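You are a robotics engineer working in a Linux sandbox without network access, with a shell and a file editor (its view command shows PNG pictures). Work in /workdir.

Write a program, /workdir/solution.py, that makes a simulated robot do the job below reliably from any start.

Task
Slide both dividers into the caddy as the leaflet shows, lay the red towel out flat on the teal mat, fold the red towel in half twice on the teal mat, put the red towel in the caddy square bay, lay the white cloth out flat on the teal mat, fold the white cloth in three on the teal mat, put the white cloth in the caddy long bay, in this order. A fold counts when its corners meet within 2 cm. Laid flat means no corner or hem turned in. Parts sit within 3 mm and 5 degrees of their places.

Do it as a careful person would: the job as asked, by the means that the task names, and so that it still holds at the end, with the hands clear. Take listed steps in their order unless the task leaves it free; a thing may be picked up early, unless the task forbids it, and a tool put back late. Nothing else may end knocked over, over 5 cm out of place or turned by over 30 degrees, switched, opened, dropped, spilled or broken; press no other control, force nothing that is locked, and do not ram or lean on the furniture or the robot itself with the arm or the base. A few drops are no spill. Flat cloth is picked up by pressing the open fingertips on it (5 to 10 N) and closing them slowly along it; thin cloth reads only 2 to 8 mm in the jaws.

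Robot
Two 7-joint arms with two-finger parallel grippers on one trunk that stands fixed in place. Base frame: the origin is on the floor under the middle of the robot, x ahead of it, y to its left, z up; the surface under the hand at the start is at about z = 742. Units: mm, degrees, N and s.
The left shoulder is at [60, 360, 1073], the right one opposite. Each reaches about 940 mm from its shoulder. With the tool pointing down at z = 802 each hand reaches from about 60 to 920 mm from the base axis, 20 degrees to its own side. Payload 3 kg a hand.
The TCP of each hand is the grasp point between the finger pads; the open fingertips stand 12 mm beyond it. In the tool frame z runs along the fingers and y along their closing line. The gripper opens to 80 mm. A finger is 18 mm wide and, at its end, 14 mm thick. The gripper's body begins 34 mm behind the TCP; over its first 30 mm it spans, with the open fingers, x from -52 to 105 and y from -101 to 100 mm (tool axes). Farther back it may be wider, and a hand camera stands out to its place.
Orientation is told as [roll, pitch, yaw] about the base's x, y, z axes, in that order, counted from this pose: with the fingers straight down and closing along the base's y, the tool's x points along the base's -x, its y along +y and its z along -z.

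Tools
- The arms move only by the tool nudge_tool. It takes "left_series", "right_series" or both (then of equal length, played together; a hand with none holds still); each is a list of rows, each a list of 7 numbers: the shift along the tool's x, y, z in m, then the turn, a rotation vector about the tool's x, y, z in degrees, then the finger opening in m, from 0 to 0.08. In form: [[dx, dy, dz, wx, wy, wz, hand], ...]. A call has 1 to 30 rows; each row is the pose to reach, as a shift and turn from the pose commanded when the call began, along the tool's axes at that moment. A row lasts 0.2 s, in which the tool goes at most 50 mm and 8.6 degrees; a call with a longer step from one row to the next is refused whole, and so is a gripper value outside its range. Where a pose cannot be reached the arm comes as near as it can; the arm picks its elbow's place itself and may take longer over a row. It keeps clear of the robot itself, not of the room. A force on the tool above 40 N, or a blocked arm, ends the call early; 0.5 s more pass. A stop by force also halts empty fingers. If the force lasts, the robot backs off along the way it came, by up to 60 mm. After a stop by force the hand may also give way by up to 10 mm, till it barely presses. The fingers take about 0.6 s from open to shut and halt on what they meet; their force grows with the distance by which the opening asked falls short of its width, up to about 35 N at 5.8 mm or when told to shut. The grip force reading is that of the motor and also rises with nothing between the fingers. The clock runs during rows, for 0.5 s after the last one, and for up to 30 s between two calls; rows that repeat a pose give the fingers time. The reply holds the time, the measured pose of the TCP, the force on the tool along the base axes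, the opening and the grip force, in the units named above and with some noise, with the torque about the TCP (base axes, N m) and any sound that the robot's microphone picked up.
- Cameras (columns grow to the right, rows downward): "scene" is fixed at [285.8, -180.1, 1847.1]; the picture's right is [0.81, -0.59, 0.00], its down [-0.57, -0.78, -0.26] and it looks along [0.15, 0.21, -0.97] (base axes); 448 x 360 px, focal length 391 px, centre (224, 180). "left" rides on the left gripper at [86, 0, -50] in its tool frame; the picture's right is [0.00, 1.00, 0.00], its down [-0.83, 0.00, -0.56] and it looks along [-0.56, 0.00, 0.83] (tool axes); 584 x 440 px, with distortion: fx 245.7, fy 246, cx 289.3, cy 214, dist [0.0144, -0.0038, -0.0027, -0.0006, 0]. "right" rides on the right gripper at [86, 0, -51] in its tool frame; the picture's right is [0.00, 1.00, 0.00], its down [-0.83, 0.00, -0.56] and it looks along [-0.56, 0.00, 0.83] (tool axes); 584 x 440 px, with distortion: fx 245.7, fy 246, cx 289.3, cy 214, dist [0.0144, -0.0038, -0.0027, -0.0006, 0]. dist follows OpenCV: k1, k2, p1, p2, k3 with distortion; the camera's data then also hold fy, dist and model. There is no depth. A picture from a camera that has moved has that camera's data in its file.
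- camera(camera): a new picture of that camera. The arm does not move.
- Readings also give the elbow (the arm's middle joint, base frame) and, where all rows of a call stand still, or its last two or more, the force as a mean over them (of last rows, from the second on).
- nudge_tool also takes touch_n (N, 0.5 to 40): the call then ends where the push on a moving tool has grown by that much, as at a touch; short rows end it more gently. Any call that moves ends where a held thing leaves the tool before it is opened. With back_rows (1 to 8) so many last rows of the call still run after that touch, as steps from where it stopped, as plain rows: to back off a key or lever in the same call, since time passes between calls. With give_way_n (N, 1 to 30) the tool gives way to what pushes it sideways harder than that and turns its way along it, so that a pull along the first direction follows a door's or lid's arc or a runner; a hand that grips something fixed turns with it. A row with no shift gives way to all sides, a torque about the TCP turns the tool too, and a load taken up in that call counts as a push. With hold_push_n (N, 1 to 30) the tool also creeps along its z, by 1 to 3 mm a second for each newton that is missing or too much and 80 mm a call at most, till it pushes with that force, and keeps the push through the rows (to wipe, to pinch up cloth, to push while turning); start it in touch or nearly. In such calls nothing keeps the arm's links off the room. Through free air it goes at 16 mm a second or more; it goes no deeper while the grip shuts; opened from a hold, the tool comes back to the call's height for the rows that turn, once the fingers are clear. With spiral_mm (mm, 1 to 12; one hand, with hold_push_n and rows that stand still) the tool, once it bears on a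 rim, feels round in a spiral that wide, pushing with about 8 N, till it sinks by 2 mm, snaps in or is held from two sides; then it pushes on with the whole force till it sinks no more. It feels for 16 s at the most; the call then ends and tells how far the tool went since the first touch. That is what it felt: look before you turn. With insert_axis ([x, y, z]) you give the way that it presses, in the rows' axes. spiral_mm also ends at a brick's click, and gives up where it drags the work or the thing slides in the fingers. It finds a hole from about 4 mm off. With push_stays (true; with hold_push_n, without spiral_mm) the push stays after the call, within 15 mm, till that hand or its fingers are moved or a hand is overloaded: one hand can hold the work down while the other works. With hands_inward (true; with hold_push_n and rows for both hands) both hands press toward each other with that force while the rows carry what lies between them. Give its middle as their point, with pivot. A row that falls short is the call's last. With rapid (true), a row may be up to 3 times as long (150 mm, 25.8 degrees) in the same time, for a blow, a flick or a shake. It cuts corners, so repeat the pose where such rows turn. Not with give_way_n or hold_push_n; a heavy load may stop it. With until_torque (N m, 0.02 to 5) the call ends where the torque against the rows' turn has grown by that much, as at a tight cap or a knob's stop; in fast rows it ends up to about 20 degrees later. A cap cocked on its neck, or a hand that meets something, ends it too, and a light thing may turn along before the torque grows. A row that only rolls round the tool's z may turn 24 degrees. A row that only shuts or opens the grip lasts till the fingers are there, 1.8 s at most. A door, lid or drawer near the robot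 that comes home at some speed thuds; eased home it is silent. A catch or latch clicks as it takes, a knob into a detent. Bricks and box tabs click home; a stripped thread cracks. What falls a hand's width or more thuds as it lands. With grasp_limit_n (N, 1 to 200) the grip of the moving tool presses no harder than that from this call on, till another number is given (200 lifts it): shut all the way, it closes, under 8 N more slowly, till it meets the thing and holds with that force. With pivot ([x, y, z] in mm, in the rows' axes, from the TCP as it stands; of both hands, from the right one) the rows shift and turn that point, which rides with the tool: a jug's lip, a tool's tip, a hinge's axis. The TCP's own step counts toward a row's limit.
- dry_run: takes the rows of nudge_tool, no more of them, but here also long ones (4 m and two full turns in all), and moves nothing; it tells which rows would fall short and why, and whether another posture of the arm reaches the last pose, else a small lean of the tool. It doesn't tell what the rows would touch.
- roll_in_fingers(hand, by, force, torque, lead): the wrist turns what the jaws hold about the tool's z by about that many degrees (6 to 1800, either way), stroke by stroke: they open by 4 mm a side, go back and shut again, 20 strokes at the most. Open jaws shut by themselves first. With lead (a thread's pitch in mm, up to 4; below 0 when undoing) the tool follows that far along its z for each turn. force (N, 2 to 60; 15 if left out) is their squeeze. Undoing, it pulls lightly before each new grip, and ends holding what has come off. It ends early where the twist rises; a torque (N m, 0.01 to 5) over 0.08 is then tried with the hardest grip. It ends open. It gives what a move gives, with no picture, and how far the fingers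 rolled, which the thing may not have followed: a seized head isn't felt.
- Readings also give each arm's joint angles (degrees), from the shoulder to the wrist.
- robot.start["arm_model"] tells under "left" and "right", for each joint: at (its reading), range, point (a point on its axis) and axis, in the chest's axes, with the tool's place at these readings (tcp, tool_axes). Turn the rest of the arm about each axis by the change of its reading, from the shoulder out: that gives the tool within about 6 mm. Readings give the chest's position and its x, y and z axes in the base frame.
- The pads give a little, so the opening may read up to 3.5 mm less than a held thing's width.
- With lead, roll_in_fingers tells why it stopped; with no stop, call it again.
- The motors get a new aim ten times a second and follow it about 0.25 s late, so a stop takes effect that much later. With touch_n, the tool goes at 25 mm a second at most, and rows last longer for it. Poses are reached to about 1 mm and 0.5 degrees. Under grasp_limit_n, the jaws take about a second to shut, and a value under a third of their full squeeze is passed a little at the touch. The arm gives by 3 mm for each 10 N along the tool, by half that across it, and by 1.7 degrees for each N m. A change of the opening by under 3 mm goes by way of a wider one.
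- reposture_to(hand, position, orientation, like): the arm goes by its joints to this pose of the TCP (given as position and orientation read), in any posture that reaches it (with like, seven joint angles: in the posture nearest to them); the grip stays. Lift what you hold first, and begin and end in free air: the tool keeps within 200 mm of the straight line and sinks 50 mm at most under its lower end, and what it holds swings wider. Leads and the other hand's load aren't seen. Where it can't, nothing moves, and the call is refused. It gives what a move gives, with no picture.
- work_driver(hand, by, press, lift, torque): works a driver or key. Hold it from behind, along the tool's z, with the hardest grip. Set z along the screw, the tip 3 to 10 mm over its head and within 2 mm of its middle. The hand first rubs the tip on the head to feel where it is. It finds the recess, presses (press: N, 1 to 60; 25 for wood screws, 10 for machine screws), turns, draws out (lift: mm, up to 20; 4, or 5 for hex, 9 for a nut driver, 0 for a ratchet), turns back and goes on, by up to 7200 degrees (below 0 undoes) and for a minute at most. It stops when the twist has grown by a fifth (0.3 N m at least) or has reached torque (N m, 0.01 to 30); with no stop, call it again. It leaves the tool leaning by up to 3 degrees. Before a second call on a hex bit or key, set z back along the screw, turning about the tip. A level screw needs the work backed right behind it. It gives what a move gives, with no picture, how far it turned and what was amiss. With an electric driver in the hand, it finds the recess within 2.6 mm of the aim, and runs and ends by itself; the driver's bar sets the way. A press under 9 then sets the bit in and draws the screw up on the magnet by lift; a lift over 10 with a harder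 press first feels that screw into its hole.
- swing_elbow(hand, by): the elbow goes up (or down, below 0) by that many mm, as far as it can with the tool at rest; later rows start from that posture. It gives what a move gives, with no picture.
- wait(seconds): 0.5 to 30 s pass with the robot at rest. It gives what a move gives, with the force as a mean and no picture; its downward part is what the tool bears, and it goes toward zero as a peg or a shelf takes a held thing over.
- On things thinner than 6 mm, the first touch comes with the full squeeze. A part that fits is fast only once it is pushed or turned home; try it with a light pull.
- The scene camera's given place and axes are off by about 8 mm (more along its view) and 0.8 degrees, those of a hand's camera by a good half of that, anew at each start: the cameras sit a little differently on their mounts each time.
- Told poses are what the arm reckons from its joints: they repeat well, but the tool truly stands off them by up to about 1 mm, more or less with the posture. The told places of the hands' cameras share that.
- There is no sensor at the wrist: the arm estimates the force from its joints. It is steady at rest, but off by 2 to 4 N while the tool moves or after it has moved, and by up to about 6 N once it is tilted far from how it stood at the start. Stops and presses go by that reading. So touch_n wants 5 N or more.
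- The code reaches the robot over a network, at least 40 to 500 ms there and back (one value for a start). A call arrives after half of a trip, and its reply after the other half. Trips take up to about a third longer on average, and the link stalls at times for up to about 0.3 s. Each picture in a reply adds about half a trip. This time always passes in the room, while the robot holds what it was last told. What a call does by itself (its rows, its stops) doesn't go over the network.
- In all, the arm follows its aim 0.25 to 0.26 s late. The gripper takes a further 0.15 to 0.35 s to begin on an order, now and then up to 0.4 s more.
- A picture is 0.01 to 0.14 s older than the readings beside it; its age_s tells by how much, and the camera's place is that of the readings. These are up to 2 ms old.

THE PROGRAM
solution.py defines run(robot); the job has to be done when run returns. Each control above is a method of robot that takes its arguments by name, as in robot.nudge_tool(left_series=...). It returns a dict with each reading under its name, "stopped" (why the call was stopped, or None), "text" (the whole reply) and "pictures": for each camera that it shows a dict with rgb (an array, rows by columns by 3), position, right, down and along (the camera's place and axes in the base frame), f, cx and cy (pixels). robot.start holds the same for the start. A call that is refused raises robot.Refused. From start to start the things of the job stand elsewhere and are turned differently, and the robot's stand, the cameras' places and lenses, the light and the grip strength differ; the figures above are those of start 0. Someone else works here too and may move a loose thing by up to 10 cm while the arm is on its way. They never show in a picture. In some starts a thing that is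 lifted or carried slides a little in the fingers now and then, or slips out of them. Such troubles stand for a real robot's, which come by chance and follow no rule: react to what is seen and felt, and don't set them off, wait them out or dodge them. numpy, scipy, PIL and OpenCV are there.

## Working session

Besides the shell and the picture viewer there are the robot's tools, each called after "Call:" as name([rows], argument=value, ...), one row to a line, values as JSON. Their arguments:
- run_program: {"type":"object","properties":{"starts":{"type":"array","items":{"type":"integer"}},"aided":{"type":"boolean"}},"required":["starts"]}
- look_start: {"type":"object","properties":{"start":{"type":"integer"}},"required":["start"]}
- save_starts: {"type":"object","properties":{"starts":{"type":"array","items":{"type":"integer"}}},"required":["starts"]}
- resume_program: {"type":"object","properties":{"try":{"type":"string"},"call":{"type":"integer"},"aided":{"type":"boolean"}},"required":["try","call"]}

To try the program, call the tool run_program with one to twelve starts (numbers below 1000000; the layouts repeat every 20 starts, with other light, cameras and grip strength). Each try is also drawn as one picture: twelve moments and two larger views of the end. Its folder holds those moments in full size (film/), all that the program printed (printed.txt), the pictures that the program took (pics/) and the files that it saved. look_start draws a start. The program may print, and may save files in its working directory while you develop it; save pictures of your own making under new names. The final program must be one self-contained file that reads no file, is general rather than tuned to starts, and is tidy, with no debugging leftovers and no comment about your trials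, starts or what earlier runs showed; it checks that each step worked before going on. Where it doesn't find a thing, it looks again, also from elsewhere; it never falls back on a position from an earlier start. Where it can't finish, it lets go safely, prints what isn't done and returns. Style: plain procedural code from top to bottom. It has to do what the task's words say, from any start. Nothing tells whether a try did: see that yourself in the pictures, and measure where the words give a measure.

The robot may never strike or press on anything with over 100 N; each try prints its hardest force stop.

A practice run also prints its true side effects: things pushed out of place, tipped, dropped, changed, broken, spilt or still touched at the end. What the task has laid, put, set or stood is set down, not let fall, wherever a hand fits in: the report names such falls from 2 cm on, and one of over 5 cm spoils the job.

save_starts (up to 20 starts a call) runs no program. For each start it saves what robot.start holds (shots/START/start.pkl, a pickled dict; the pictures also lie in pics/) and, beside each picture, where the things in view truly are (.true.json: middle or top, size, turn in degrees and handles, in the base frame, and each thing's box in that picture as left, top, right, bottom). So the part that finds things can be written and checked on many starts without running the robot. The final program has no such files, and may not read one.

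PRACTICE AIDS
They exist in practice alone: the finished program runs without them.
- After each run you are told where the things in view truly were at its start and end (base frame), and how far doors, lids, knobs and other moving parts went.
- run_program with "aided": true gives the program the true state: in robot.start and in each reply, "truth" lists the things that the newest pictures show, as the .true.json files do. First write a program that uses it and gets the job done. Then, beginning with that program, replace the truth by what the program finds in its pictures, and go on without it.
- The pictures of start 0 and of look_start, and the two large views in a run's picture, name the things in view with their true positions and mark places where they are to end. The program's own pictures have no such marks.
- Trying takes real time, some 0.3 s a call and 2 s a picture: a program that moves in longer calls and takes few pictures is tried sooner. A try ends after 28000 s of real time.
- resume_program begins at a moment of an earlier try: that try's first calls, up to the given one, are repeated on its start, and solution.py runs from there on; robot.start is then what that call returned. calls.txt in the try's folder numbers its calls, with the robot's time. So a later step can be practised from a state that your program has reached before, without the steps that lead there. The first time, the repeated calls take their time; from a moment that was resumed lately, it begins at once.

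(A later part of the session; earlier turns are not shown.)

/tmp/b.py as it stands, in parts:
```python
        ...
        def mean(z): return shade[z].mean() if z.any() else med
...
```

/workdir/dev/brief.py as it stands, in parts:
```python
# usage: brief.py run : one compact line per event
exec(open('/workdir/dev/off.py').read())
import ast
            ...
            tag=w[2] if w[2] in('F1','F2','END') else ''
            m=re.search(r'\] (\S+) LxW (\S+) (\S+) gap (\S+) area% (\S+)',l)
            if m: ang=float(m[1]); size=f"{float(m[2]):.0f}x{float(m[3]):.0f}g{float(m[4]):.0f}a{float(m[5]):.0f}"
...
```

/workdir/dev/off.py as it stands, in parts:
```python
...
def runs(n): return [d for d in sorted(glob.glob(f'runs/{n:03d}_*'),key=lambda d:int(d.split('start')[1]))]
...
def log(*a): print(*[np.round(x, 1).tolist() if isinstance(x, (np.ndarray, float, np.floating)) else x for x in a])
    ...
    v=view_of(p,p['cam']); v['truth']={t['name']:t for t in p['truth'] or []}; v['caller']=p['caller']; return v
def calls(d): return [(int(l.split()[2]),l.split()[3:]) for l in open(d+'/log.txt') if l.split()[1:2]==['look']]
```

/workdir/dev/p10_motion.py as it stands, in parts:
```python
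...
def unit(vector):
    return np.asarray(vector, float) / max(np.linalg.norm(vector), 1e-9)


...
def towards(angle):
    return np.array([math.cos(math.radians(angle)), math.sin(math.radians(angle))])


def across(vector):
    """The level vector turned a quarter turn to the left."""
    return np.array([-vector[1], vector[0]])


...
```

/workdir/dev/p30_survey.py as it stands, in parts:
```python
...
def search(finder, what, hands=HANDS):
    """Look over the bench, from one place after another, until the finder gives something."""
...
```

Call:
run_program(starts=[0,2,3,5,6,9,10,11,4,12,14,16], aided=true)

```text
start 0: the program ran to its end; ended at 373 s after 158 calls; force stops 1, the hardest at 40 N; side effects: none; picture: runs/041_start0/film.png
truly, at the start (base frame, mm): long divider middle [510.0, 476.0, 769.0], turned -90.0 degrees; short divider middle [510.0, 417.0, 769.0], turned -90.0 degrees; red towel middle [449.0, 309.0, 756.0], its own corners [[382.0, 377.0, 753.0], [386.0, 242.0, 742.0], [508.0, 230.0, 749.0], [533.0, 359.0, 741.0]], 31% lying open; teal mat top [525.0, 40.0, 742.0], turned -90.0 degrees; caddy square bay top [457.0, -232.0, 744.0], turned -90.0 degrees; white cloth middle [624.0, 300.0, 755.0], its own corners [[575.0, 381.0, 741.0], [577.0, 242.0, 741.0], [705.0, 211.0, 741.0], [681.0, 391.0, 741.0]], 36% lying open; caddy long bay top [510.0, -382.0, 744.0], turned -90.0 degrees; caddy middle [510.0, -295.0, 760.0], turned -90.0 degrees; leaflet middle [883.0, -29.0, 873.0], turned -98.0 degrees
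truly, at the end (base frame, mm): long divider middle [510.0, 476.0, 769.0], turned -90.0 degrees; short divider middle [510.0, 417.0, 769.0], turned -90.0 degrees; red towel middle [525.0, 24.0, 757.0], its own corners [[522.0, 108.0, 748.0], [508.0, 74.0, 743.0], [603.0, 50.0, 744.0], [526.0, 102.0, 756.0]], 24% lying open; teal mat top [525.0, 40.0, 742.0], turned -90.0 degrees; caddy square bay top [457.0, -232.0, 744.0], turned -90.0 degrees; white cloth middle [624.0, 300.0, 755.0], its own corners [[575.0, 381.0, 741.0], [577.0, 242.0, 741.0], [705.0, 211.0, 741.0], [681.0, 391.0, 741.0]], 36% lying open; caddy long bay top [510.0, -382.0, 744.0], turned -90.0 degrees; caddy middle [510.0, -295.0, 760.0], turned -90.0 degrees; leaflet middle [883.0, -29.0, 873.0], turned -98.0 degrees

start 2: the program ran to its end; ended at 248 s after 115 calls; force stops 1, the hardest at 40 N; side effects: wipe towel is still touched; picture: runs/041_start2/film.png
truly, at the start (base frame, mm): long divider middle [510.0, 476.0, 769.0], turned -90.0 degrees; short divider middle [510.0, 417.0, 769.0], turned -90.0 degrees; red towel middle [449.0, 310.0, 756.0], its own corners [[382.0, 377.0, 753.0], [386.0, 243.0, 742.0], [508.0, 230.0, 749.0], [533.0, 359.0, 741.0]], 31% lying open; teal mat top [525.0, 40.0, 742.0], turned -90.0 degrees; caddy square bay top [458.0, -232.0, 744.0], turned -90.0 degrees; white cloth middle [624.0, 300.0, 755.0], its own corners [[575.0, 381.0, 741.0], [577.0, 242.0, 741.0], [705.0, 212.0, 741.0], [681.0, 391.0, 741.0]], 36% lying open; caddy long bay top [510.0, -382.0, 744.0], turned -90.0 degrees; caddy middle [510.0, -295.0, 760.0], turned -90.0 degrees
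truly, at the end (base frame, mm): long divider middle [510.0, 476.0, 769.0], turned -90.0 degrees; short divider middle [510.0, 417.0, 769.0], turned -90.0 degrees; red towel middle [518.0, 48.0, 749.0], its own corners [[472.0, 147.0, 752.0], [644.0, 25.0, 743.0], [653.0, 51.0, 749.0], [471.0, 145.0, 768.0]], 47% lying open; teal mat top [525.0, 40.0, 742.0], turned -90.0 degrees; caddy square bay top [458.0, -232.0, 744.0], turned -90.0 degrees; white cloth middle [624.0, 300.0, 755.0], its own corners [[575.0, 381.0, 741.0], [577.0, 242.0, 741.0], [705.0, 212.0, 741.0], [681.0, 391.0, 741.0]], 36% lying open; caddy long bay top [510.0, -382.0, 744.0], turned -90.0 degrees; caddy middle [510.0, -295.0, 760.0], turned -90.0 degrees; leaflet middle [861.0, 28.0, 873.0], turned -104.0 degrees
FAILED the fingers did not catch the cloth

start 3: the program ran to its end; ended at 259 s after 124 calls; force stops 0; side effects: wipe towel is still touched; picture: runs/041_start3/film.png
truly, at the start (base frame, mm): long divider middle [510.0, 476.0, 769.0], turned -90.0 degrees; short divider middle [510.0, 417.0, 769.0], turned -90.0 degrees; red towel middle [449.0, 309.0, 756.0], its own corners [[382.0, 377.0, 753.0], [386.0, 242.0, 742.0], [508.0, 230.0, 749.0], [533.0, 359.0, 741.0]], 31% lying open; teal mat top [525.0, 40.0, 742.0], turned -90.0 degrees; caddy square bay top [457.0, -232.0, 744.0], turned -90.0 degrees; white cloth middle [624.0, 300.0, 755.0], its own corners [[575.0, 381.0, 741.0], [577.0, 242.0, 741.0], [705.0, 211.0, 741.0], [681.0, 391.0, 741.0]], 36% lying open; caddy long bay top [510.0, -382.0, 744.0], turned -90.0 degrees; caddy middle [510.0, -295.0, 760.0], turned -90.0 degrees; leaflet middle [865.0, 2.0, 873.0], turned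 -102.0 degrees; stock carton middle [915.0, 500.0, 795.0], turned -94.0 degrees
truly, at the end (base frame, mm): long divider middle [510.0, 476.0, 769.0], turned -90.0 degrees; short divider middle [510.0, 417.0, 769.0], turned -90.0 degrees; red towel middle [510.0, 66.0, 752.0], its own corners [[456.0, 155.0, 749.0], [634.0, 33.0, 743.0], [638.0, 82.0, 751.0], [455.0, 151.0, 755.0]], 47% lying open; teal mat top [525.0, 40.0, 742.0], turned -90.0 degrees; caddy square bay top [457.0, -232.0, 744.0], turned -90.0 degrees; white cloth middle [624.0, 300.0, 755.0], its own corners [[575.0, 381.0, 741.0], [577.0, 242.0, 741.0], [705.0, 211.0, 741.0], [681.0, 391.0, 741.0]], 36% lying open; caddy long bay top [510.0, -382.0, 744.0], turned -90.0 degrees; caddy middle [510.0, -295.0, 760.0], turned -90.0 degrees; leaflet middle [865.0, 2.0, 873.0], turned -102.0 degrees
FAILED the fingers did not catch the cloth

start 5: the program ran to its end; ended at 278 s after 125 calls; force stops 1, the hardest at 40 N; side effects: none; picture: runs/041_start5/film.png
truly, at the start (base frame, mm): long divider middle [510.0, 476.0, 769.0], turned -90.0 degrees; short divider middle [510.0, 417.0, 769.0], turned -90.0 degrees; red towel middle [449.0, 310.0, 756.0], its own corners [[382.0, 377.0, 753.0], [386.0, 243.0, 742.0], [508.0, 230.0, 749.0], [533.0, 359.0, 741.0]], 31% lying open; teal mat top [525.0, 40.0, 742.0], turned -90.0 degrees; caddy square bay top [458.0, -232.0, 744.0], turned -90.0 degrees; white cloth middle [624.0, 300.0, 755.0], its own corners [[575.0, 381.0, 741.0], [577.0, 242.0, 741.0], [705.0, 212.0, 741.0], [681.0, 391.0, 741.0]], 36% lying open; caddy long bay top [510.0, -382.0, 744.0], turned -90.0 degrees; caddy middle [510.0,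 -295.0, 760.0], turned -90.0 degrees; leaflet middle [880.0, 42.0, 873.0], turned -87.0 degrees
truly, at the end (base frame, mm): long divider middle [510.0, 476.0, 769.0], turned -90.0 degrees; short divider middle [510.0, 417.0, 769.0], turned -90.0 degrees; red towel middle [538.0, 19.0, 753.0], its own corners [[518.0, 112.0, 755.0], [537.0, 65.0, 743.0], [607.0, 77.0, 745.0], [513.0, 110.0, 752.0]], 29% lying open; teal mat top [525.0, 40.0, 742.0], turned -90.0 degrees; caddy square bay top [458.0, -232.0, 744.0], turned -90.0 degrees; white cloth middle [624.0, 300.0, 755.0], its own corners [[575.0, 381.0, 741.0], [577.0, 242.0, 741.0], [705.0, 212.0, 741.0], [681.0, 391.0, 741.0]], 36% lying open; caddy long bay top [510.0, -382.0, 744.0], turned -90.0 degrees; caddy middle [510.0, -295.0, 760.0], turned -90.0 degrees; leaflet middle [880.0, 42.0, 873.0], turned -87.0 degrees

start 6: the program ran to its end; ended at 249 s after 119 calls; force stops 0; side effects: none; picture: runs/041_start6/film.png
truly, at the start (base frame, mm): long divider middle [510.0, 476.0, 769.0], turned -90.0 degrees; short divider middle [510.0, 417.0, 769.0], turned -90.0 degrees; red towel middle [449.0, 309.0, 756.0], its own corners [[382.0, 377.0, 753.0], [386.0, 242.0, 742.0], [508.0, 230.0, 749.0], [533.0, 359.0, 741.0]], 31% lying open; teal mat top [525.0, 40.0, 742.0], turned -90.0 degrees; caddy square bay top [457.0, -232.0, 744.0], turned -90.0 degrees; white cloth middle [624.0, 300.0, 755.0], its own corners [[575.0, 381.0, 741.0], [577.0, 242.0, 741.0], [705.0, 211.0, 741.0], [681.0, 391.0, 741.0]], 36% lying open; caddy long bay top [510.0, -382.0, 744.0], turned -90.0 degrees; leaflet middle [825.0, 55.0, 873.0], turned -90.0 degrees; caddy middle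 [510.0, -295.0, 760.0], turned -90.0 degrees
truly, at the end (base frame, mm): long divider middle [510.0, 476.0, 769.0], turned -90.0 degrees; short divider middle [510.0, 417.0, 769.0], turned -90.0 degrees; red towel middle [507.0, 43.0, 760.0], its own corners [[479.0, 116.0, 743.0], [460.0, 80.0, 743.0], [530.0, 101.0, 743.0], [492.0, 114.0, 746.0]], 21% lying open; teal mat top [525.0, 40.0, 742.0], turned -90.0 degrees; caddy square bay top [457.0, -232.0, 744.0], turned -90.0 degrees; white cloth middle [624.0, 300.0, 755.0], its own corners [[575.0, 381.0, 741.0], [577.0, 242.0, 741.0], [705.0, 211.0, 741.0], [681.0, 391.0, 741.0]], 36% lying open; caddy long bay top [510.0, -382.0, 744.0], turned -90.0 degrees; caddy middle [510.0, -295.0, 760.0], turned -90.0 degrees; leaflet middle [825.0, 55.0, 873.0], turned -90.0 degrees

start 9: the program ran to its end; ended at 285 s after 129 calls; force stops 1, the hardest at 40 N; side effects: none; picture: runs/041_start9/film.png
truly, at the start (base frame, mm): long divider middle [510.0, 476.0, 769.0], turned -90.0 degrees; short divider middle [510.0, 417.0, 769.0], turned -90.0 degrees; red towel middle [449.0, 309.0, 756.0], its own corners [[382.0, 377.0, 753.0], [386.0, 242.0, 742.0], [508.0, 230.0, 749.0], [533.0, 359.0, 741.0]], 31% lying open; teal mat top [525.0, 40.0, 742.0], turned -90.0 degrees; caddy square bay top [457.0, -232.0, 744.0], turned -90.0 degrees; white cloth middle [624.0, 300.0, 755.0], its own corners [[575.0, 381.0, 741.0], [577.0, 242.0, 741.0], [705.0, 211.0, 741.0], [681.0, 391.0, 741.0]], 36% lying open; caddy long bay top [510.0, -382.0, 744.0], turned -90.0 degrees; leaflet middle [867.0, -61.0, 873.0], turned -94.0 degrees; caddy middle [510.0, -295.0, 760.0], turned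 -90.0 degrees
truly, at the end (base frame, mm): long divider middle [510.0, 476.0, 769.0], turned -90.0 degrees; short divider middle [510.0, 417.0, 769.0], turned -90.0 degrees; red towel middle [526.0, 31.0, 760.0], its own corners [[509.0, 120.0, 743.0], [511.0, 75.0, 745.0], [573.0, 70.0, 753.0], [518.0, 126.0, 755.0]], 25% lying open; teal mat top [525.0, 40.0, 742.0], turned -90.0 degrees; caddy square bay top [457.0, -232.0, 744.0], turned -90.0 degrees; white cloth middle [624.0, 300.0, 755.0], its own corners [[575.0, 381.0, 741.0], [577.0, 242.0, 741.0], [705.0, 211.0, 741.0], [681.0, 391.0, 741.0]], 36% lying open; caddy long bay top [510.0, -382.0, 744.0], turned -90.0 degrees; caddy middle [510.0, -295.0, 760.0], turned -90.0 degrees; leaflet middle [867.0, -61.0, 873.0], turned -94.0 degrees

start 10: the program ran to its end; ended at 333 s after 147 calls; force stops 1, the hardest at 40 N; side effects: none; picture: runs/041_start10/film.png
truly, at the start (base frame, mm): long divider middle [510.0, 476.0, 769.0], turned -90.0 degrees; short divider middle [510.0, 417.0, 769.0], turned -90.0 degrees; red towel middle [449.0, 309.0, 756.0], its own corners [[382.0, 377.0, 753.0], [386.0, 242.0, 742.0], [508.0, 230.0, 749.0], [533.0, 359.0, 741.0]], 31% lying open; teal mat top [525.0, 40.0, 742.0], turned -90.0 degrees; caddy square bay top [457.0, -232.0, 744.0], turned -90.0 degrees; white cloth middle [624.0, 300.0, 755.0], its own corners [[575.0, 381.0, 741.0], [577.0, 242.0, 741.0], [705.0, 211.0, 741.0], [681.0, 391.0, 741.0]], 36% lying open; caddy long bay top [510.0, -382.0, 744.0], turned -90.0 degrees; caddy middle [510.0, -295.0, 760.0], turned -90.0 degrees; stock carton middle [915.0, 500.0, 795.0], turned -94.0 degrees
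truly, at the end (base frame, mm): long divider middle [510.0, 476.0, 769.0], turned -90.0 degrees; short divider middle [510.0, 417.0, 769.0], turned -90.0 degrees; red towel middle [555.0, 53.0, 754.0], its own corners [[552.0, 124.0, 743.0], [489.0, 94.0, 743.0], [492.0, 114.0, 743.0], [520.0, 84.0, 756.0]], 26% lying open; teal mat top [525.0, 40.0, 742.0], turned -90.0 degrees; caddy square bay top [457.0, -232.0, 744.0], turned -90.0 degrees; white cloth middle [624.0, 300.0, 755.0], its own corners [[575.0, 381.0, 741.0], [577.0, 242.0, 741.0], [705.0, 211.0, 741.0], [681.0, 391.0, 741.0]], 36% lying open; caddy long bay top [510.0, -382.0, 744.0], turned -90.0 degrees; caddy middle [510.0, -295.0, 760.0], turned -90.0 degrees; leaflet middle [810.0, -96.0, 873.0], turned -100.0 degrees

start 11: the program ran to its end; ended at 287 s after 122 calls; force stops 0; side effects: wipe towel is still touched; picture: runs/041_start11/film.png
truly, at the start (base frame, mm): long divider middle [510.0, 476.0, 769.0], turned -90.0 degrees; short divider middle [510.0, 417.0, 769.0], turned -90.0 degrees; red towel middle [449.0, 310.0, 756.0], its own corners [[382.0, 377.0, 753.0], [386.0, 243.0, 742.0], [508.0, 230.0, 749.0], [533.0, 359.0, 741.0]], 31% lying open; teal mat top [525.0, 40.0, 742.0], turned -90.0 degrees; caddy square bay top [458.0, -232.0, 744.0], turned -90.0 degrees; white cloth middle [624.0, 300.0, 755.0], its own corners [[575.0, 381.0, 741.0], [577.0, 242.0, 741.0], [705.0, 212.0, 741.0], [681.0, 391.0, 741.0]], 36% lying open; caddy long bay top [510.0, -382.0, 744.0], turned -90.0 degrees; caddy middle [510.0, -295.0, 760.0], turned -90.0 degrees
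truly, at the end (base frame, mm): long divider middle [510.0, 476.0, 769.0], turned -90.0 degrees; red towel middle [510.0, 73.0, 751.0], its own corners [[454.0, 158.0, 750.0], [642.0, 56.0, 759.0], [633.0, 103.0, 746.0], [455.0, 155.0, 761.0]], 49% lying open; teal mat top [525.0, 40.0, 742.0], turned -90.0 degrees; caddy square bay top [458.0, -232.0, 744.0], turned -90.0 degrees; white cloth middle [624.0, 300.0, 755.0], its own corners [[575.0, 381.0, 741.0], [577.0, 242.0, 741.0], [705.0, 212.0, 741.0], [681.0, 391.0, 741.0]], 36% lying open; caddy long bay top [510.0, -382.0, 744.0], turned -90.0 degrees; caddy middle [510.0, -295.0, 760.0], turned -90.0 degrees
FAILED the fingers did not catch the cloth

start 4: the program ran to its end; ended at 312 s after 136 calls; force stops 0; side effects: none; picture: runs/041_start4/film.png
truly, at the start (base frame, mm): long divider middle [510.0, 476.0, 769.0], turned -90.0 degrees; short divider middle [510.0, 417.0, 769.0], turned -90.0 degrees; red towel middle [449.0, 310.0, 756.0], its own corners [[382.0, 377.0, 753.0], [386.0, 243.0, 742.0], [508.0, 230.0, 749.0], [533.0, 359.0, 741.0]], 31% lying open; teal mat top [525.0, 40.0, 742.0], turned -90.0 degrees; caddy square bay top [458.0, -232.0, 744.0], turned -90.0 degrees; white cloth middle [624.0, 300.0, 755.0], its own corners [[575.0, 381.0, 741.0], [577.0, 242.0, 741.0], [705.0, 212.0, 741.0], [681.0, 391.0, 741.0]], 36% lying open; caddy long bay top [510.0, -382.0, 744.0], turned -90.0 degrees; caddy middle [510.0, -295.0, 760.0], turned -90.0 degrees
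truly, at the end (base frame, mm): long divider middle [510.0, 476.0, 769.0], turned -90.0 degrees; short divider middle [510.0, 417.0, 769.0], turned -90.0 degrees; red towel middle [542.0, 54.0, 749.0], its own corners [[475.0, 129.0, 743.0], [503.0, 89.0, 751.0], [513.0, 117.0, 755.0], [460.0, 122.0, 743.0]], 30% lying open; teal mat top [525.0, 40.0, 742.0], turned -90.0 degrees; caddy square bay top [458.0, -232.0, 744.0], turned -90.0 degrees; white cloth middle [624.0, 300.0, 755.0], its own corners [[575.0, 381.0, 741.0], [577.0, 242.0, 741.0], [705.0, 212.0, 741.0], [681.0, 391.0, 741.0]], 36% lying open; caddy long bay top [510.0, -382.0, 744.0], turned -90.0 degrees; caddy middle [510.0, -295.0, 760.0], turned -90.0 degrees; leaflet middle [881.0, -134.0, 873.0], turned -95.0 degrees

start 12: the program ran to its end; ended at 301 s after 149 calls; force stops 1, the hardest at 40 N; side effects: none; picture: runs/041_start12/film.png
truly, at the start (base frame, mm): long divider middle [510.0, 476.0, 769.0], turned -90.0 degrees; short divider middle [510.0, 417.0, 769.0], turned -90.0 degrees; red towel middle [449.0, 309.0, 756.0], its own corners [[382.0, 377.0, 753.0], [386.0, 242.0, 742.0], [508.0, 230.0, 749.0], [533.0, 359.0, 741.0]], 31% lying open; teal mat top [525.0, 40.0, 742.0], turned -90.0 degrees; caddy square bay top [457.0, -232.0, 744.0], turned -90.0 degrees; white cloth middle [624.0, 300.0, 755.0], its own corners [[575.0, 381.0, 741.0], [577.0, 242.0, 741.0], [705.0, 211.0, 741.0], [681.0, 391.0, 741.0]], 36% lying open; caddy long bay top [510.0, -382.0, 744.0], turned -90.0 degrees; caddy middle [510.0, -295.0, 760.0], turned -90.0 degrees; leaflet middle [869.0, -6.0, 873.0], turned -98.0 degrees
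truly, at the end (base frame, mm): long divider middle [510.0, 476.0, 769.0], turned -90.0 degrees; short divider middle [510.0, 417.0, 769.0], turned -90.0 degrees; red towel middle [566.0, 46.0, 755.0], its own corners [[507.0, 66.0, 743.0], [483.0, 55.0, 743.0], [490.0, 79.0, 752.0], [510.0, 72.0, 745.0]], 24% lying open; teal mat top [525.0, 40.0, 742.0], turned -90.0 degrees; caddy square bay top [457.0, -232.0, 744.0], turned -90.0 degrees; white cloth middle [624.0, 300.0, 755.0], its own corners [[575.0, 381.0, 741.0], [577.0, 242.0, 741.0], [705.0, 211.0, 741.0], [681.0, 391.0, 741.0]], 36% lying open; caddy long bay top [510.0, -382.0, 744.0], turned -90.0 degrees; caddy middle [510.0, -295.0, 760.0], turned -90.0 degrees; leaflet middle [869.0, -6.0, 873.0], turned -98.0 degrees

start 14: the program ran to its end; ended at 252 s after 123 calls; force stops 0; side effects: wipe towel is still touched; picture: runs/041_start14/film.png
truly, at the start (base frame, mm): long divider middle [510.0, 476.0, 769.0], turned -90.0 degrees; short divider middle [510.0, 417.0, 769.0], turned -90.0 degrees; red towel middle [449.0, 310.0, 756.0], its own corners [[382.0, 377.0, 753.0], [386.0, 243.0, 742.0], [508.0, 230.0, 749.0], [533.0, 359.0, 741.0]], 31% lying open; teal mat top [525.0, 40.0, 742.0], turned -90.0 degrees; caddy square bay top [458.0, -232.0, 744.0], turned -90.0 degrees; white cloth middle [624.0, 300.0, 755.0], its own corners [[575.0, 381.0, 741.0], [577.0, 242.0, 741.0], [705.0, 212.0, 741.0], [681.0, 391.0, 741.0]], 36% lying open; caddy long bay top [510.0, -382.0, 744.0], turned -90.0 degrees; caddy middle [510.0, -295.0, 760.0], turned -90.0 degrees; leaflet middle [870.0, -83.0, 873.0], turned -95.0 degrees
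truly, at the end (base frame, mm): long divider middle [510.0, 476.0, 769.0], turned -90.0 degrees; short divider middle [510.0, 417.0, 769.0], turned -90.0 degrees; red towel middle [496.0, 76.0, 752.0], its own corners [[452.0, 157.0, 751.0], [625.0, 79.0, 743.0], [626.0, 86.0, 750.0], [451.0, 153.0, 759.0]], 44% lying open; teal mat top [525.0, 40.0, 742.0], turned -90.0 degrees; caddy square bay top [458.0, -232.0, 744.0], turned -90.0 degrees; white cloth middle [624.0, 300.0, 754.0], its own corners [[575.0, 381.0, 741.0], [576.0, 242.0, 741.0], [705.0, 212.0, 741.0], [681.0, 391.0, 741.0]], 37% lying open; caddy long bay top [510.0, -382.0, 744.0], turned -90.0 degrees; caddy middle [510.0, -295.0, 760.0], turned -90.0 degrees
FAILED the fingers did not catch the cloth

start 16: the program ran to its end; ended at 271 s after 126 calls; force stops 0; side effects: none; picture: runs/041_start16/film.png
truly, at the start (base frame, mm): long divider middle [510.0, 476.0, 769.0], turned -90.0 degrees; short divider middle [510.0, 417.0, 769.0], turned -90.0 degrees; red towel middle [449.0, 310.0, 756.0], its own corners [[382.0, 377.0, 753.0], [386.0, 243.0, 742.0], [508.0, 230.0, 749.0], [533.0, 359.0, 741.0]], 31% lying open; teal mat top [525.0, 40.0, 742.0], turned -90.0 degrees; caddy square bay top [458.0, -232.0, 744.0], turned -90.0 degrees; white cloth middle [624.0, 300.0, 755.0], its own corners [[575.0, 381.0, 741.0], [577.0, 242.0, 741.0], [705.0, 212.0, 741.0], [681.0, 391.0, 741.0]], 36% lying open; caddy long bay top [510.0, -382.0, 744.0], turned -90.0 degrees; caddy middle [510.0, -295.0, 760.0], turned -90.0 degrees
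truly, at the end (base frame, mm): long divider middle [510.0, 476.0, 769.0], turned -90.0 degrees; short divider middle [510.0, 417.0, 769.0], turned -90.0 degrees; red towel middle [588.0, 19.0, 750.0], its own corners [[620.0, 71.0, 762.0], [619.0, 62.0, 744.0], [630.0, 60.0, 751.0], [643.0, 41.0, 766.0]], 27% lying open; teal mat top [525.0, 40.0, 742.0], turned -90.0 degrees; caddy square bay top [458.0, -232.0, 744.0], turned -90.0 degrees; white cloth middle [624.0, 300.0, 755.0], its own corners [[575.0, 381.0, 741.0], [577.0, 242.0, 741.0], [705.0, 212.0, 741.0], [681.0, 391.0, 741.0]], 36% lying open; caddy long bay top [510.0, -382.0, 744.0], turned -90.0 degrees; caddy middle [510.0, -295.0, 760.0], turned -90.0 degrees; leaflet middle [886.0, -8.0, 873.0], turned -93.0 degrees
FAILED the fingers did not catch the cloth
```

```bash
cd /workdir; python3 dev/brief.py 41 | cut -c1-230; S=170 N=9 python3 /tmp/g.py 41
```

```text
0 
  red{way2:hang} [156x153g23a28 31%] LAY j (2.4 3.2) W118 [259x179g47a52 56%] LAY (2.4 3.4) [258x256g35a84 89%] LAY (1.8 2.4) [261x254g33a85 90%] SMOOTH [259x256g34a90 97%] j (2.8 10.0) 
   far-near [[-7,24],[22,9]] F1 262x140g28a48 miss [25 29] flat[24 26] j (2.4) (2.2) 
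   F2 141x136g25a22 max 100/100 [[14,34,6],[0,0,1],[95,-24,2],[18,28,14]] top 786.0
2 
  red{way2:hang,depth:14.0,skew:35.0} [156x153g22a28 31%] LAY (2.5 3.2) W120 [268x189g35a63 66%] LAY (2.2 2.9) [262x259g12a94 100%] j (2.9 2.5) 
   far-near [[3,18],[2,3]] F1 264x134g15a47 miss [ 7 21] flat[ 4 19] j (2.5) (0.0) (0.0) FAILED the fingers did not catch the cloth
3 
  red{way2:hang,lgrip:wide} [158x155g23a29 31%] LAY (3.1 2.7) W119 [270x196g18a70 73%] LAY (2.7 2.9) [267x247g13a91 95%] SMOOTH [269x263g13a96 100%] (2.9 2.7) 
   far-near [[6,27],[-2,-5]] F1 265x134g16a48 miss [ 6 31] flat[ 6 28] (13.5) (0.0) (0.0) FAILED the fingers did not catch the cloth
4 
  red{way2:one,shake:1} [154x153g23a28 31%] LAY (3.0 4.5) W114 [269x194g34a64 69%] LAY (2.5 2.8) [260x258g13a92 99%] SMOOTH [268x261g12a96 100%] j (2.8 3.0) 
   far-near [[-3,22],[-3,-5]] F1 265x132g22a47 miss [ 8 23] flat[ 7 22] (4.5) 
   F2 140x131g12a25 max 30/27 [[-18,18,16],[0,0,1],[5,18,1],[8,12,11]] top 774.0 (2.2 5.0) 
   END 150x149g26a30 max 55/54 [[0,0,1],[28,-40,9],[38,-12,13],[-15,-7,1]] top 767.0
5 
  red{way2:hang,depth:22.0,skew:38.0,dig:4.0} [157x153g23a28 31%] LAY (2.5 3.5) W128 [263x183g35a61 64%] LAY (2.0 2.8) [262x258g16a93 100%] (2.8 2.8) 
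   far-near [[-3,24],[-1,-3]] F1 265x137g24a48 miss [ 4 25] flat[ 4 25] j (4.0) (0.0) (1.8) 
   F2 158x149g41a26 max 100/100 [[-19,47,13],[0,0,1],[70,12,3],[-24,45,10]] top 781.0
6 
  red{way2:hang,lgrip:wide,lbite:24.0} [159x155g23a29 31%] LAY (2.7 2.7) W121 [269x188g24a66 69%] LAY (1.8 2.7) [260x260g12a94 100%] (2.7 2.7) 
   far-near [[-3,-1],[35,2]] F1 263x135g24a47 miss [ 6 35] flat[ 4 35] (3.6) (3.0) 
   F2 130x128g30a20 max 73/73 [[0,0,1],[-19,-36,1],[51,-15,1],[13,-2,4]] top 797.0
9 
  red{way2:hang,depth:14.0,rgrip:face} [157x154g23a28 31%] LAY (2.6 4.8) W121 [264x189g24a64 68%] LAY (2.6 2.8) [262x247g8a91 96%] SMOOTH [266x263g11a97 100%] j (2.5 2.5) 
   far-near [[0,0],[2,-5]] F1 267x137g13a49 miss [3 6] flat[1 6] j (3.3) (2.3) 
   F2 158x128g24a23 max 82/81 [[0,0,1],[2,-45,3],[64,-50,11],[9,6,13]] top 791.0
10 
  red{way2:over,depth:16.0} [156x153g23a28 31%] LAY (2.5 3.4) W118 [266x190g40a60 65%] LAY (2.7 2.7) [260x256g13a90 97%] SMOOTH [268x260g13a95 100%] (2.5 2.5) 
   far-near [[-5,35],[-5,-6]] F1 262x137g13a48 miss [ 9 37] flat[ 9 36] j (2.9) (1.9) 
   F2 138x127g15a23 max 73/73 [[0,25,31],[0,0,1],[12,32,6],[-38,-21,4]] top 787.0 (3.1 3.8) 
   END 142x133g19a24 max 70/70 [[0,0,1],[-63,-30,1],[-60,-10,1],[-32,-40,14]] top 774.0
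11 
  red{way2:over,lgrip:wide} [158x154g23a28 31%] LAY (2.6 3.3) W117 [268x188g29a63 67%] LAY (2.0 2.3) [261x254g19a91 96%] SMOOTH [266x259g19a95 100%] (2.6 2.6) 
   far-near [[1,4],[0,-3]] F1 265x138g14a49 miss [5 8] flat[3 4] (10.9) (0.0) (0.0) FAILED the fingers did not catch the cloth
12 
  red{way2:over,depth:14.0,skew:35.0,shake:1,foldh:14} [156x152g24a28 31%] LAY j (2.6 3.5) W118 [271x193g52a62 66%] LAY (2.6 2.9) [264x248g11a89 97%] SMOOTH [269x260g13a95 100%] j (1.9 2.4) 
   far-near [[5,-2],[9,9]] F1 273x133g29a47 miss [ 8 13] flat[ 6 13] j (3.0) (2.2) 
   F2 140x138g30a24 max 41/40 [[16,-37,10],[0,0,1],[8,-2,3],[22,-23,14]] top 787.0 (2.6 3.8) 
   END 133x131g35a22 max 32/32 [[0,0,1],[-24,-11,1],[-17,13,10],[3,6,3]] top 776.0
14 
  red{way2:over,lgrip:wide,shake:1,cbite:32.0} [156x153g23a28 31%] LAY (2.8 4.0) W122 [272x189g44a60 65%] LAY (2.8 2.4) [262x251g13a90 99%] SMOOTH [267x258g13a94 100%] (2.8 2.8) 
   far-near [[0,2],[3,-6]] F1 263x134g10a48 miss [8 8] flat[3 7] (5.2) (0.0) (0.0) FAILED the fingers did not catch the cloth
16 
  red{way2:one,lbite:24.0,foldh:30,shake:1,cbite:22.0} [156x152g24a28 31%] LAY (2.6 3.3) W118 [264x176g31a57 60%] LAY (2.6 2.2) [264x246g18a90 96%] SMOOTH [267x259g18a95 100%] (1.9 2.6) 
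   far-near [[4,8],[1,-12]] F1 265x135g12a48 miss [13 15] flat[ 9 13] (4.4) 
   F2 137x135g19a24 max 30/28 [[7,3,17],[0,0,2],[13,-4,9],[23,-16,13]] top 770.0 (0.0 4.1) FAILED the fingers did not catch the cloth
```

View /workdir/v/a.png

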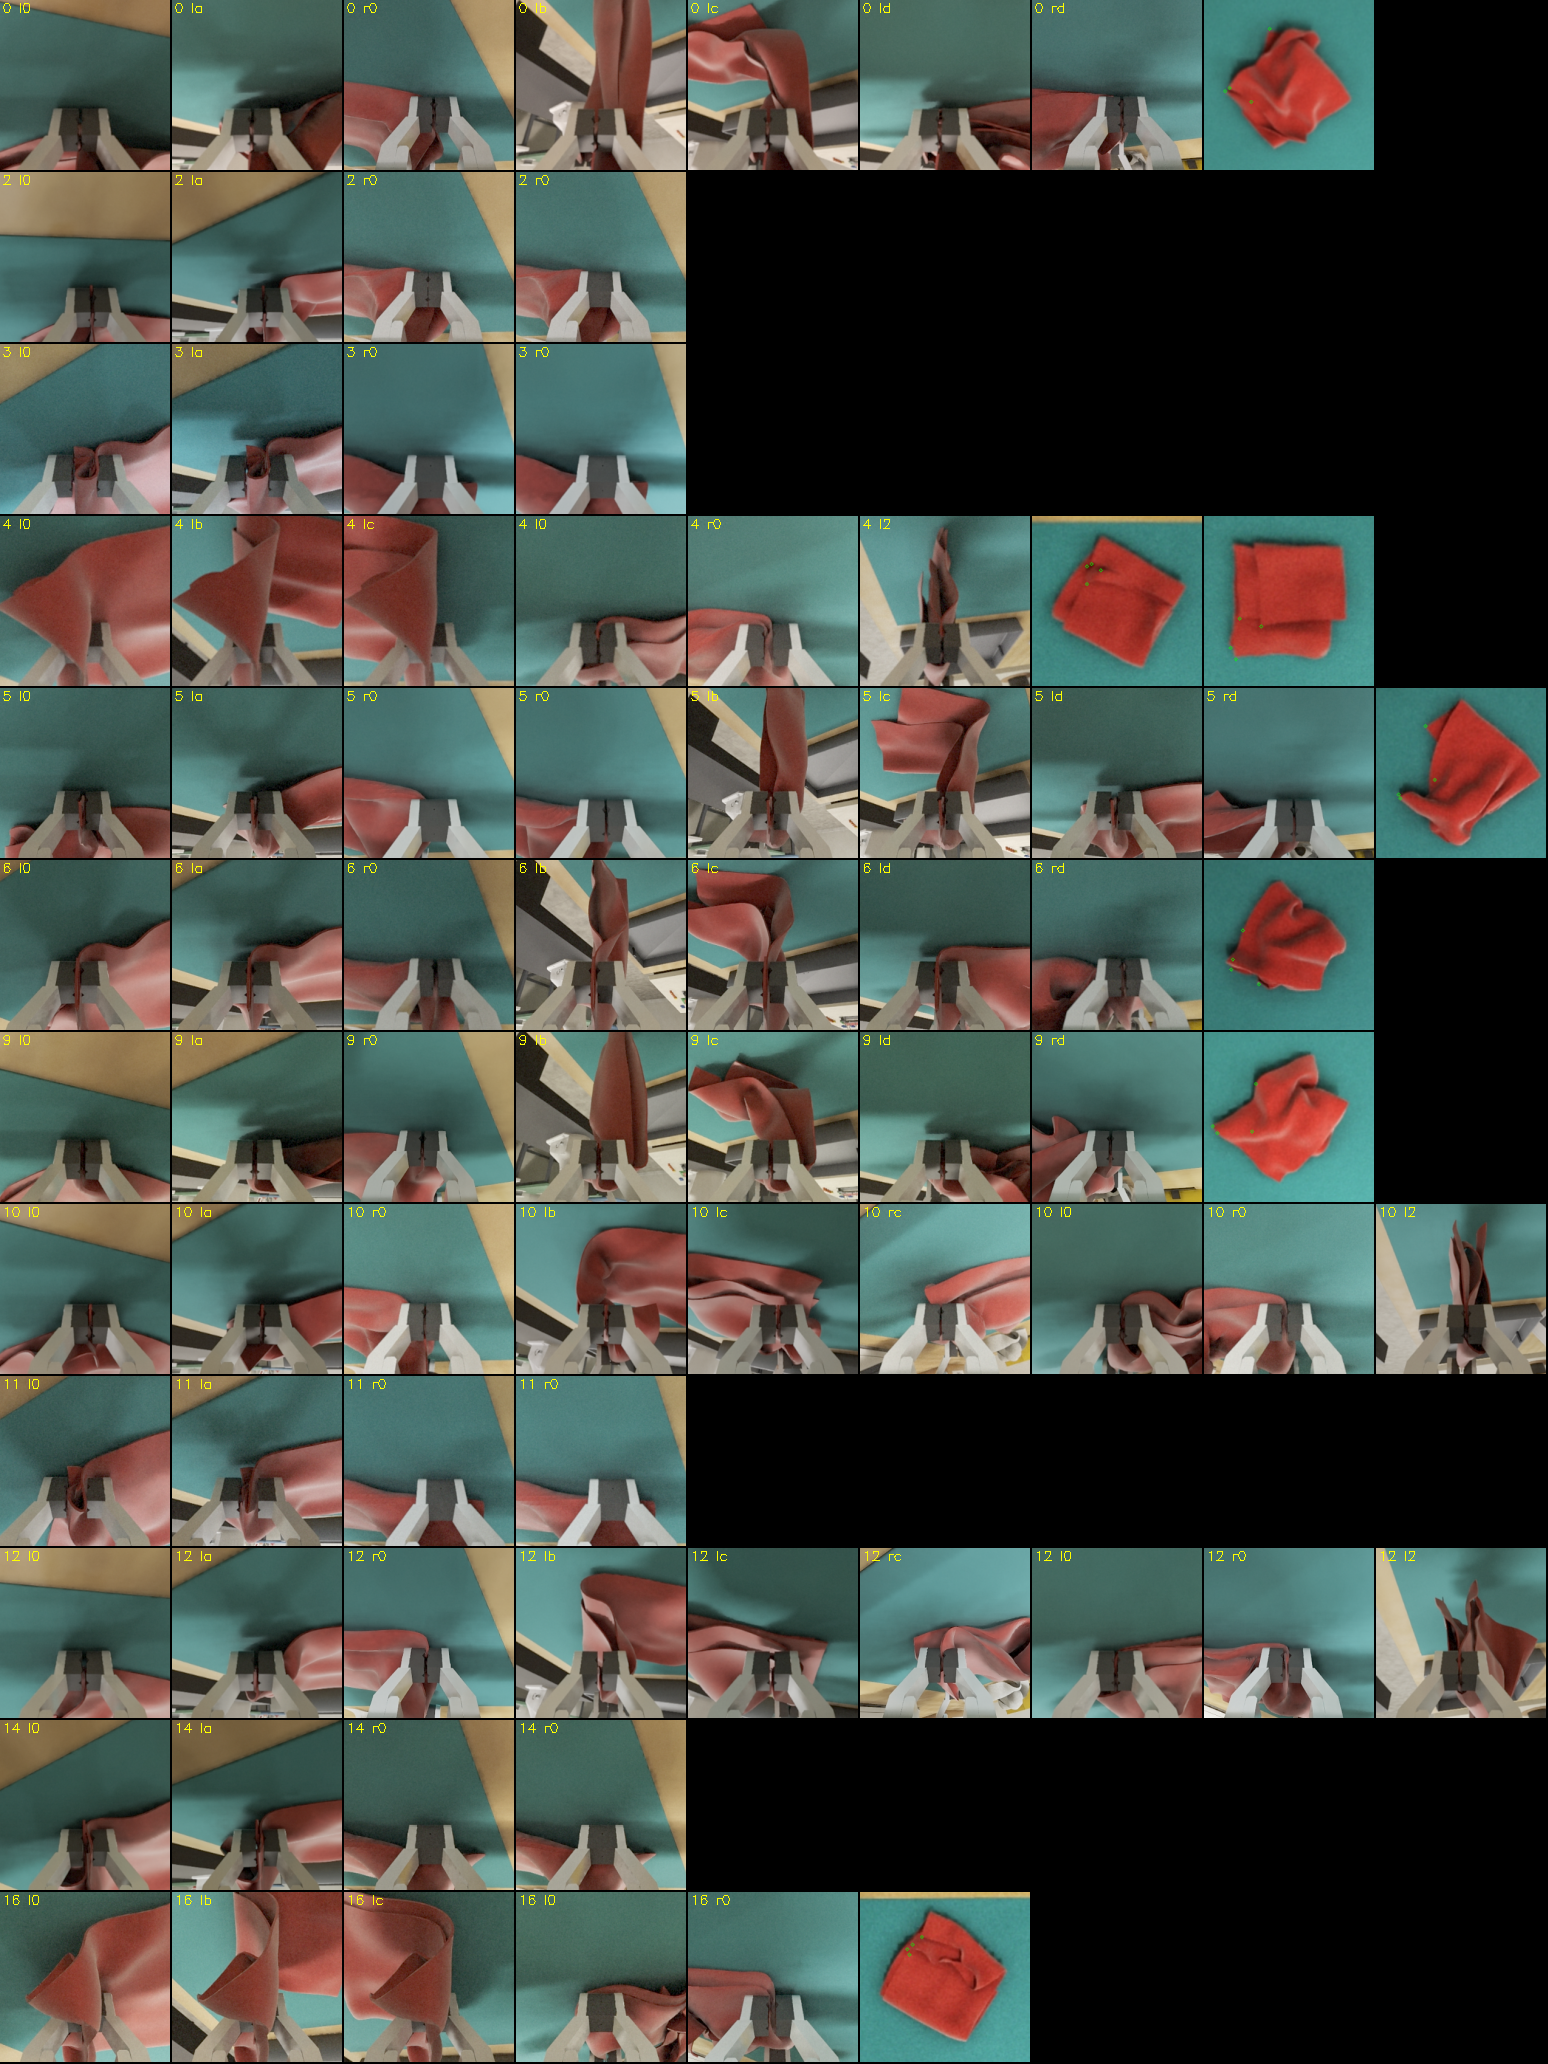

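```bash
cd /workdir; cat > /tmp/k.py <<'E'
exec(open('/workdir/dev/off.py').read())
import ast
for r in (30,32,36,39,41):
  for d in runs(r):
    L=open(d+'/log.txt').read().split('\n')
    f=[i for i,l in enumerate(L) if ' F1 ' in l and 'CLOTH' in l]
    if not f or 'red' not in L[f[0]+1]: continue
    i=f[0]
    cor=lambda l: np.array(ast.literal_eval(l[l.index('[['):l.index(']]')+2]),float)
    c1=cor(L[i+1])
    p=max(j for j in range(i) if 'CLOTH' in L[j]); c0=cor(L[p+1])
    pin=[l for l in L[p:i] if 'pinched' in l]; jol=sum('JOLT' in l for l in L[p:i])
    if len(pin)!=1 or ' r: ' not in pin[0]: print(d[5:],'multi'); continue
    m=re.findall(r'[lr]: (\[.*?\]) (\[.*?\]) F(\[.*?\]) w(\S+)',pin[0])
    ang=float(re.search(r'\] (\S+) LxW',L[i])[1]); mid=np.array(eval(L[i][L[i].index('[',5):L[i].index(']',L[i].index('[',5))+1]))
    hem=unit(c1[:,:2].mean(0)-mid); n=across(towards(ang)); n*=np.sign(n@hem)
    out=[]
    for h,(near,far) in enumerate(((0,3),(1,2))):
        pos=np.array(eval(m[h][0])); e=c0[far,:2]-c0[near,:2]
        s=(pos[:2]-(c0[far,:2]+c0[near,:2])/2)@unit(e)
        out.append('len %3.0f off %+5.1f roll %+.1f -> far-near %+4.0f lat %+3.0f z%d/%d'%(np.linalg.norm(e),s,eval(m[h][1])[0],(c1[far,:2]-c1[near,:2])@n,(c1[far,:2]-c1[near,:2])@towards(ang),c0[near,2]-742,c0[far,2]-742))
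    print('%-12s'%d[5:],'j%d'%jol,' | '.join(out))
E
python3 /tmp/k.py
```

```text
030_start0   j0 len 255 off  +1.8 roll +0.0 -> far-near   -1 lat  -5 z11/1 | len 254 off  -2.2 roll -0.1 -> far-near   +1 lat  +3 z14/2
030_start2 multi
030_start3   j1 len 256 off  +2.4 roll +0.0 -> far-near   +1 lat  -8 z9/1 | len 259 off  +0.2 roll +0.0 -> far-near   -2 lat  -1 z2/9
030_start4 multi
030_start5   j2 len 253 off  +0.5 roll +0.1 -> far-near   -2 lat  -6 z14/1 | len 248 off  -5.2 roll -0.1 -> far-near  +11 lat -12 z13/8
030_start6   j0 len 257 off  +5.3 roll +0.3 -> far-near   -3 lat -10 z10/1 | len 258 off  -0.2 roll +0.0 -> far-near   -2 lat  -5 z1/7
030_start10  j0 len 235 off  +1.1 roll +0.2 -> far-near   +0 lat  -6 z15/1 | len 249 off  -0.6 roll +0.1 -> far-near   +2 lat  -5 z1/10
030_start11  j0 len 252 off  -0.6 roll +0.3 -> far-near   +0 lat  -8 z14/1 | len 258 off  +0.7 roll -0.2 -> far-near   -1 lat  -6 z1/2
030_start12  j0 len 249 off  -0.1 roll +0.2 -> far-near   -6 lat  -9 z15/1 | len 252 off  -0.6 roll +0.3 -> far-near   -3 lat  -1 z1/8
030_start14  j1 len 260 off  +1.7 roll -0.1 -> far-near   -7 lat  -3 z3/1 | len 259 off  +0.4 roll +0.1 -> far-near   -1 lat  -1 z1/1
030_start16  j0 len 259 off  +1.8 roll +0.0 -> far-near  -12 lat  -8 z3/1 | len 256 off  +0.4 roll -0.2 -> far-near   -1 lat  -1 z1/1
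032_start3   j1 len 251 off  +0.7 roll +0.4 -> far-near   +1 lat  -6 z14/1 | len 246 off  +3.5 roll +0.0 -> far-near   +4 lat  -0 z1/2
032_start5   j1 len 255 off  -0.1 roll -0.1 -> far-near   -1 lat  -5 z11/1 | len 257 off  +0.1 roll +0.0 -> far-near   -2 lat  -4 z1/2
032_start6   j0 len 257 off  -1.1 roll +0.0 -> far-near   +1 lat  -9 z11/1 | len 249 off  -3.8 roll -0.1 -> far-near   +1 lat  -1 z12/9
032_start9   j0 len 258 off  +3.4 roll +0.2 -> far-near  -50 lat +205 z11/1 | len 258 off  +2.3 roll +0.3 -> far-near  -22 lat -19 z1/7
032_start10  j1 len 258 off  +2.9 roll +0.0 -> far-near   -5 lat  -7 z8/1 | len 256 off  +0.8 roll -0.2 -> far-near   +1 lat  -1 z5/8
036_start0   j1 len 252 off  +0.8 roll +0.2 -> far-near   -5 lat  +5 z15/4 | len 255 off  +1.6 roll -0.3 -> far-near   -1 lat  -3 z1/8
036_start2   j0 len 252 off  +4.5 roll +0.0 -> far-near   -4 lat  +9 z10/12 | len 251 off  -0.2 roll +0.0 -> far-near   +0 lat  +0 z1/2
036_start3   j1 len 244 off  +3.5 roll +0.3 -> far-near  +33 lat +22 z1/6 | len 175 off  -8.8 roll +0.0 -> far-near  +18 lat +17 z2/3
036_start4   j0 len 252 off  +1.9 roll +0.3 -> far-near   -8 lat  +6 z17/1 | len 250 off  +0.1 roll -0.1 -> far-near   +1 lat  -9 z17/15
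036_start5   j0 len 255 off  -1.5 roll +0.0 -> far-near  -25 lat  +4 z12/1 | len 257 off  +0.8 roll -0.5 -> far-near   +1 lat  -1 z1/2
036_start6   j1 len 249 off  +5.6 roll +0.2 -> far-near   +1 lat +15 z1/1 | len 211 off  +1.0 roll +0.2 -> far-near  -18 lat +14 z12/8
036_start9   j0 len 247 off  +0.5 roll +0.3 -> far-near   -5 lat  +2 z15/5 | len 255 off  +0.2 roll -0.3 -> far-near   +2 lat  -2 z1/2
036_start10  j1 len 258 off  +3.7 roll +0.2 -> far-near   -7 lat  +5 z8/1 | len 258 off  +0.8 roll +0.0 -> far-near   +1 lat  -3 z1/8
036_start11  j0 len 238 off  +3.8 roll +0.0 -> far-near  -14 lat  +7 z16/1 | len 250 off  -1.1 roll -0.4 -> far-near   +4 lat  -2 z1/7
036_start12  j0 len 255 off  +1.4 roll +0.1 -> far-near  -39 lat  +5 z10/1 | len 243 off  -6.3 roll +0.2 -> far-near   +1 lat  -2 z20/3
036_start14  j0 len 255 off  -0.4 roll +0.2 -> far-near   -2 lat +13 z15/1 | len 249 off  -4.8 roll -0.3 -> far-near   +8 lat  +3 z11/8
036_start16  j2 len 255 off  +4.0 roll +0.2 -> far-near   -4 lat +11 z1/12 | len 256 off  -0.8 roll -0.2 -> far-near   +5 lat  +5 z5/7
039_start0   j1 len 247 off  -1.8 roll +0.4 -> far-near   -3 lat  +2 z15/5 | len 257 off  -1.5 roll -0.2 -> far-near   +2 lat  +1 z1/7
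039_start2   j0 len 254 off  +5.5 roll +0.3 -> far-near  -11 lat  +4 z13/9 | len 256 off  +1.7 roll -0.2 -> far-near  +20 lat  -3 z1/1
039_start3   j0 len 236 off  +1.9 roll +0.4 -> far-near  +33 lat +17 z14/1 | len 234 off -15.4 roll -0.3 -> far-near   +3 lat +22 z23/7
039_start4   j0 len 249 off  +3.6 roll -0.1 -> far-near   -5 lat  +4 z9/1 | len 255 off  +2.4 roll -0.1 -> far-near  +26 lat  -1 z18/4
039_start5   j0 len 251 off  -2.2 roll +0.0 -> far-near  +21 lat +11 z14/1 | len 251 off  -3.0 roll -0.3 -> far-near   -2 lat  +7 z1/2
039_start6   j0 len 254 off  +1.6 roll +0.2 -> far-near   -9 lat  +2 z16/1 | len 255 off  +0.1 roll +0.0 -> far-near   -2 lat  -1 z2/1
039_start9   j0 len 254 off  -1.4 roll +0.3 -> far-near   -3 lat  -1 z14/3 | len 247 off  -1.3 roll -0.1 -> far-near   +3 lat  +1 z1/2
039_start10  j0 len 243 off  +1.3 roll +0.4 -> far-near   -5 lat +15 z13/1 | len 217 off  +5.9 roll +0.1 -> far-near  -16 lat +13 z1/2
039_start11  j0 len 259 off  +3.6 roll -0.1 -> far-near   -6 lat  +6 z1/1 | len 259 off  +1.6 roll +0.0 -> far-near   +1 lat  -2 z1/8
039_start12  j0 len 247 off  +0.9 roll +0.4 -> far-near  +30 lat +26 z11/1 | len 213 off  +0.0 roll -0.3 -> far-near   -2 lat +22 z1/5
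039_start14  j0 len 256 off -91.7 roll +0.2 -> far-near   +1 lat +257 z3/14 | len 235 off +110.6 roll +0.0 -> far-near   -3 lat +249 z2/6
039_start16  j1 len 235 off  +5.8 roll -0.2 -> far-near  +28 lat +17 z10/1 | len 252 off  -1.4 roll -0.2 -> far-near  +16 lat +14 z1/8
041_start0   j1 len 257 off  +3.7 roll +0.2 -> far-near  +10 lat +22 z3/6 | len 223 off  -1.2 roll +0.2 -> far-near  +25 lat  -8 z1/1
041_start2   j1 len 253 off  +0.3 roll +0.1 -> far-near   +4 lat  +2 z13/4 | len 250 off  -3.6 roll +0.0 -> far-near  +19 lat  +3 z13/8
041_start3   j0 len 257 off  +4.9 roll +0.2 -> far-near   -6 lat  -2 z2/1 | len 252 off  -3.4 roll +0.1 -> far-near  +28 lat  +6 z12/9
041_start4   j1 len 253 off  +4.6 roll -0.1 -> far-near   -6 lat  -4 z12/7 | len 256 off  +1.8 roll +0.0 -> far-near  +22 lat  -3 z1/2
041_start5   j0 len 257 off  +2.6 roll +0.1 -> far-near   -3 lat  -1 z4/1 | len 247 off  -4.4 roll +0.1 -> far-near  +24 lat  -3 z1/3
041_start6   j0 len 252 off  +0.4 roll +0.3 -> far-near   +3 lat +35 z15/1 | len 246 off  -2.1 roll -0.1 -> far-near   -1 lat  -4 z12/3
041_start9   j1 len 252 off  +0.8 roll +0.3 -> far-near   -6 lat  +2 z18/1 | len 259 off  +1.2 roll +0.0 -> far-near   +1 lat  -0 z1/3
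041_start10  j0 len 256 off  +3.4 roll +0.1 -> far-near   -7 lat  -5 z11/3 | len 258 off  +1.6 roll -0.1 -> far-near  +36 lat  -6 z1/8
041_start11  j0 len 250 off  +1.3 roll +0.4 -> far-near   -3 lat  +1 z14/4 | len 250 off  +0.8 roll -0.2 -> far-near   +4 lat  +1 z1/2
041_start12  j1 len 256 off  +1.6 roll +0.0 -> far-near   +9 lat +10 z9/1 | len 258 off  +0.5 roll +0.0 -> far-near   -2 lat  +6 z1/3
041_start14  j0 len 252 off  -0.2 roll +0.2 -> far-near   -6 lat  +3 z13/1 | len 257 off  +1.9 roll -0.1 -> far-near   +3 lat  +1 z2/7
041_start16  j0 len 255 off  +0.9 roll +0.2 -> far-near  -13 lat  +2 z12/1 | len 248 off  -4.2 roll -0.1 -> far-near   +8 lat  +4 z11/8
```

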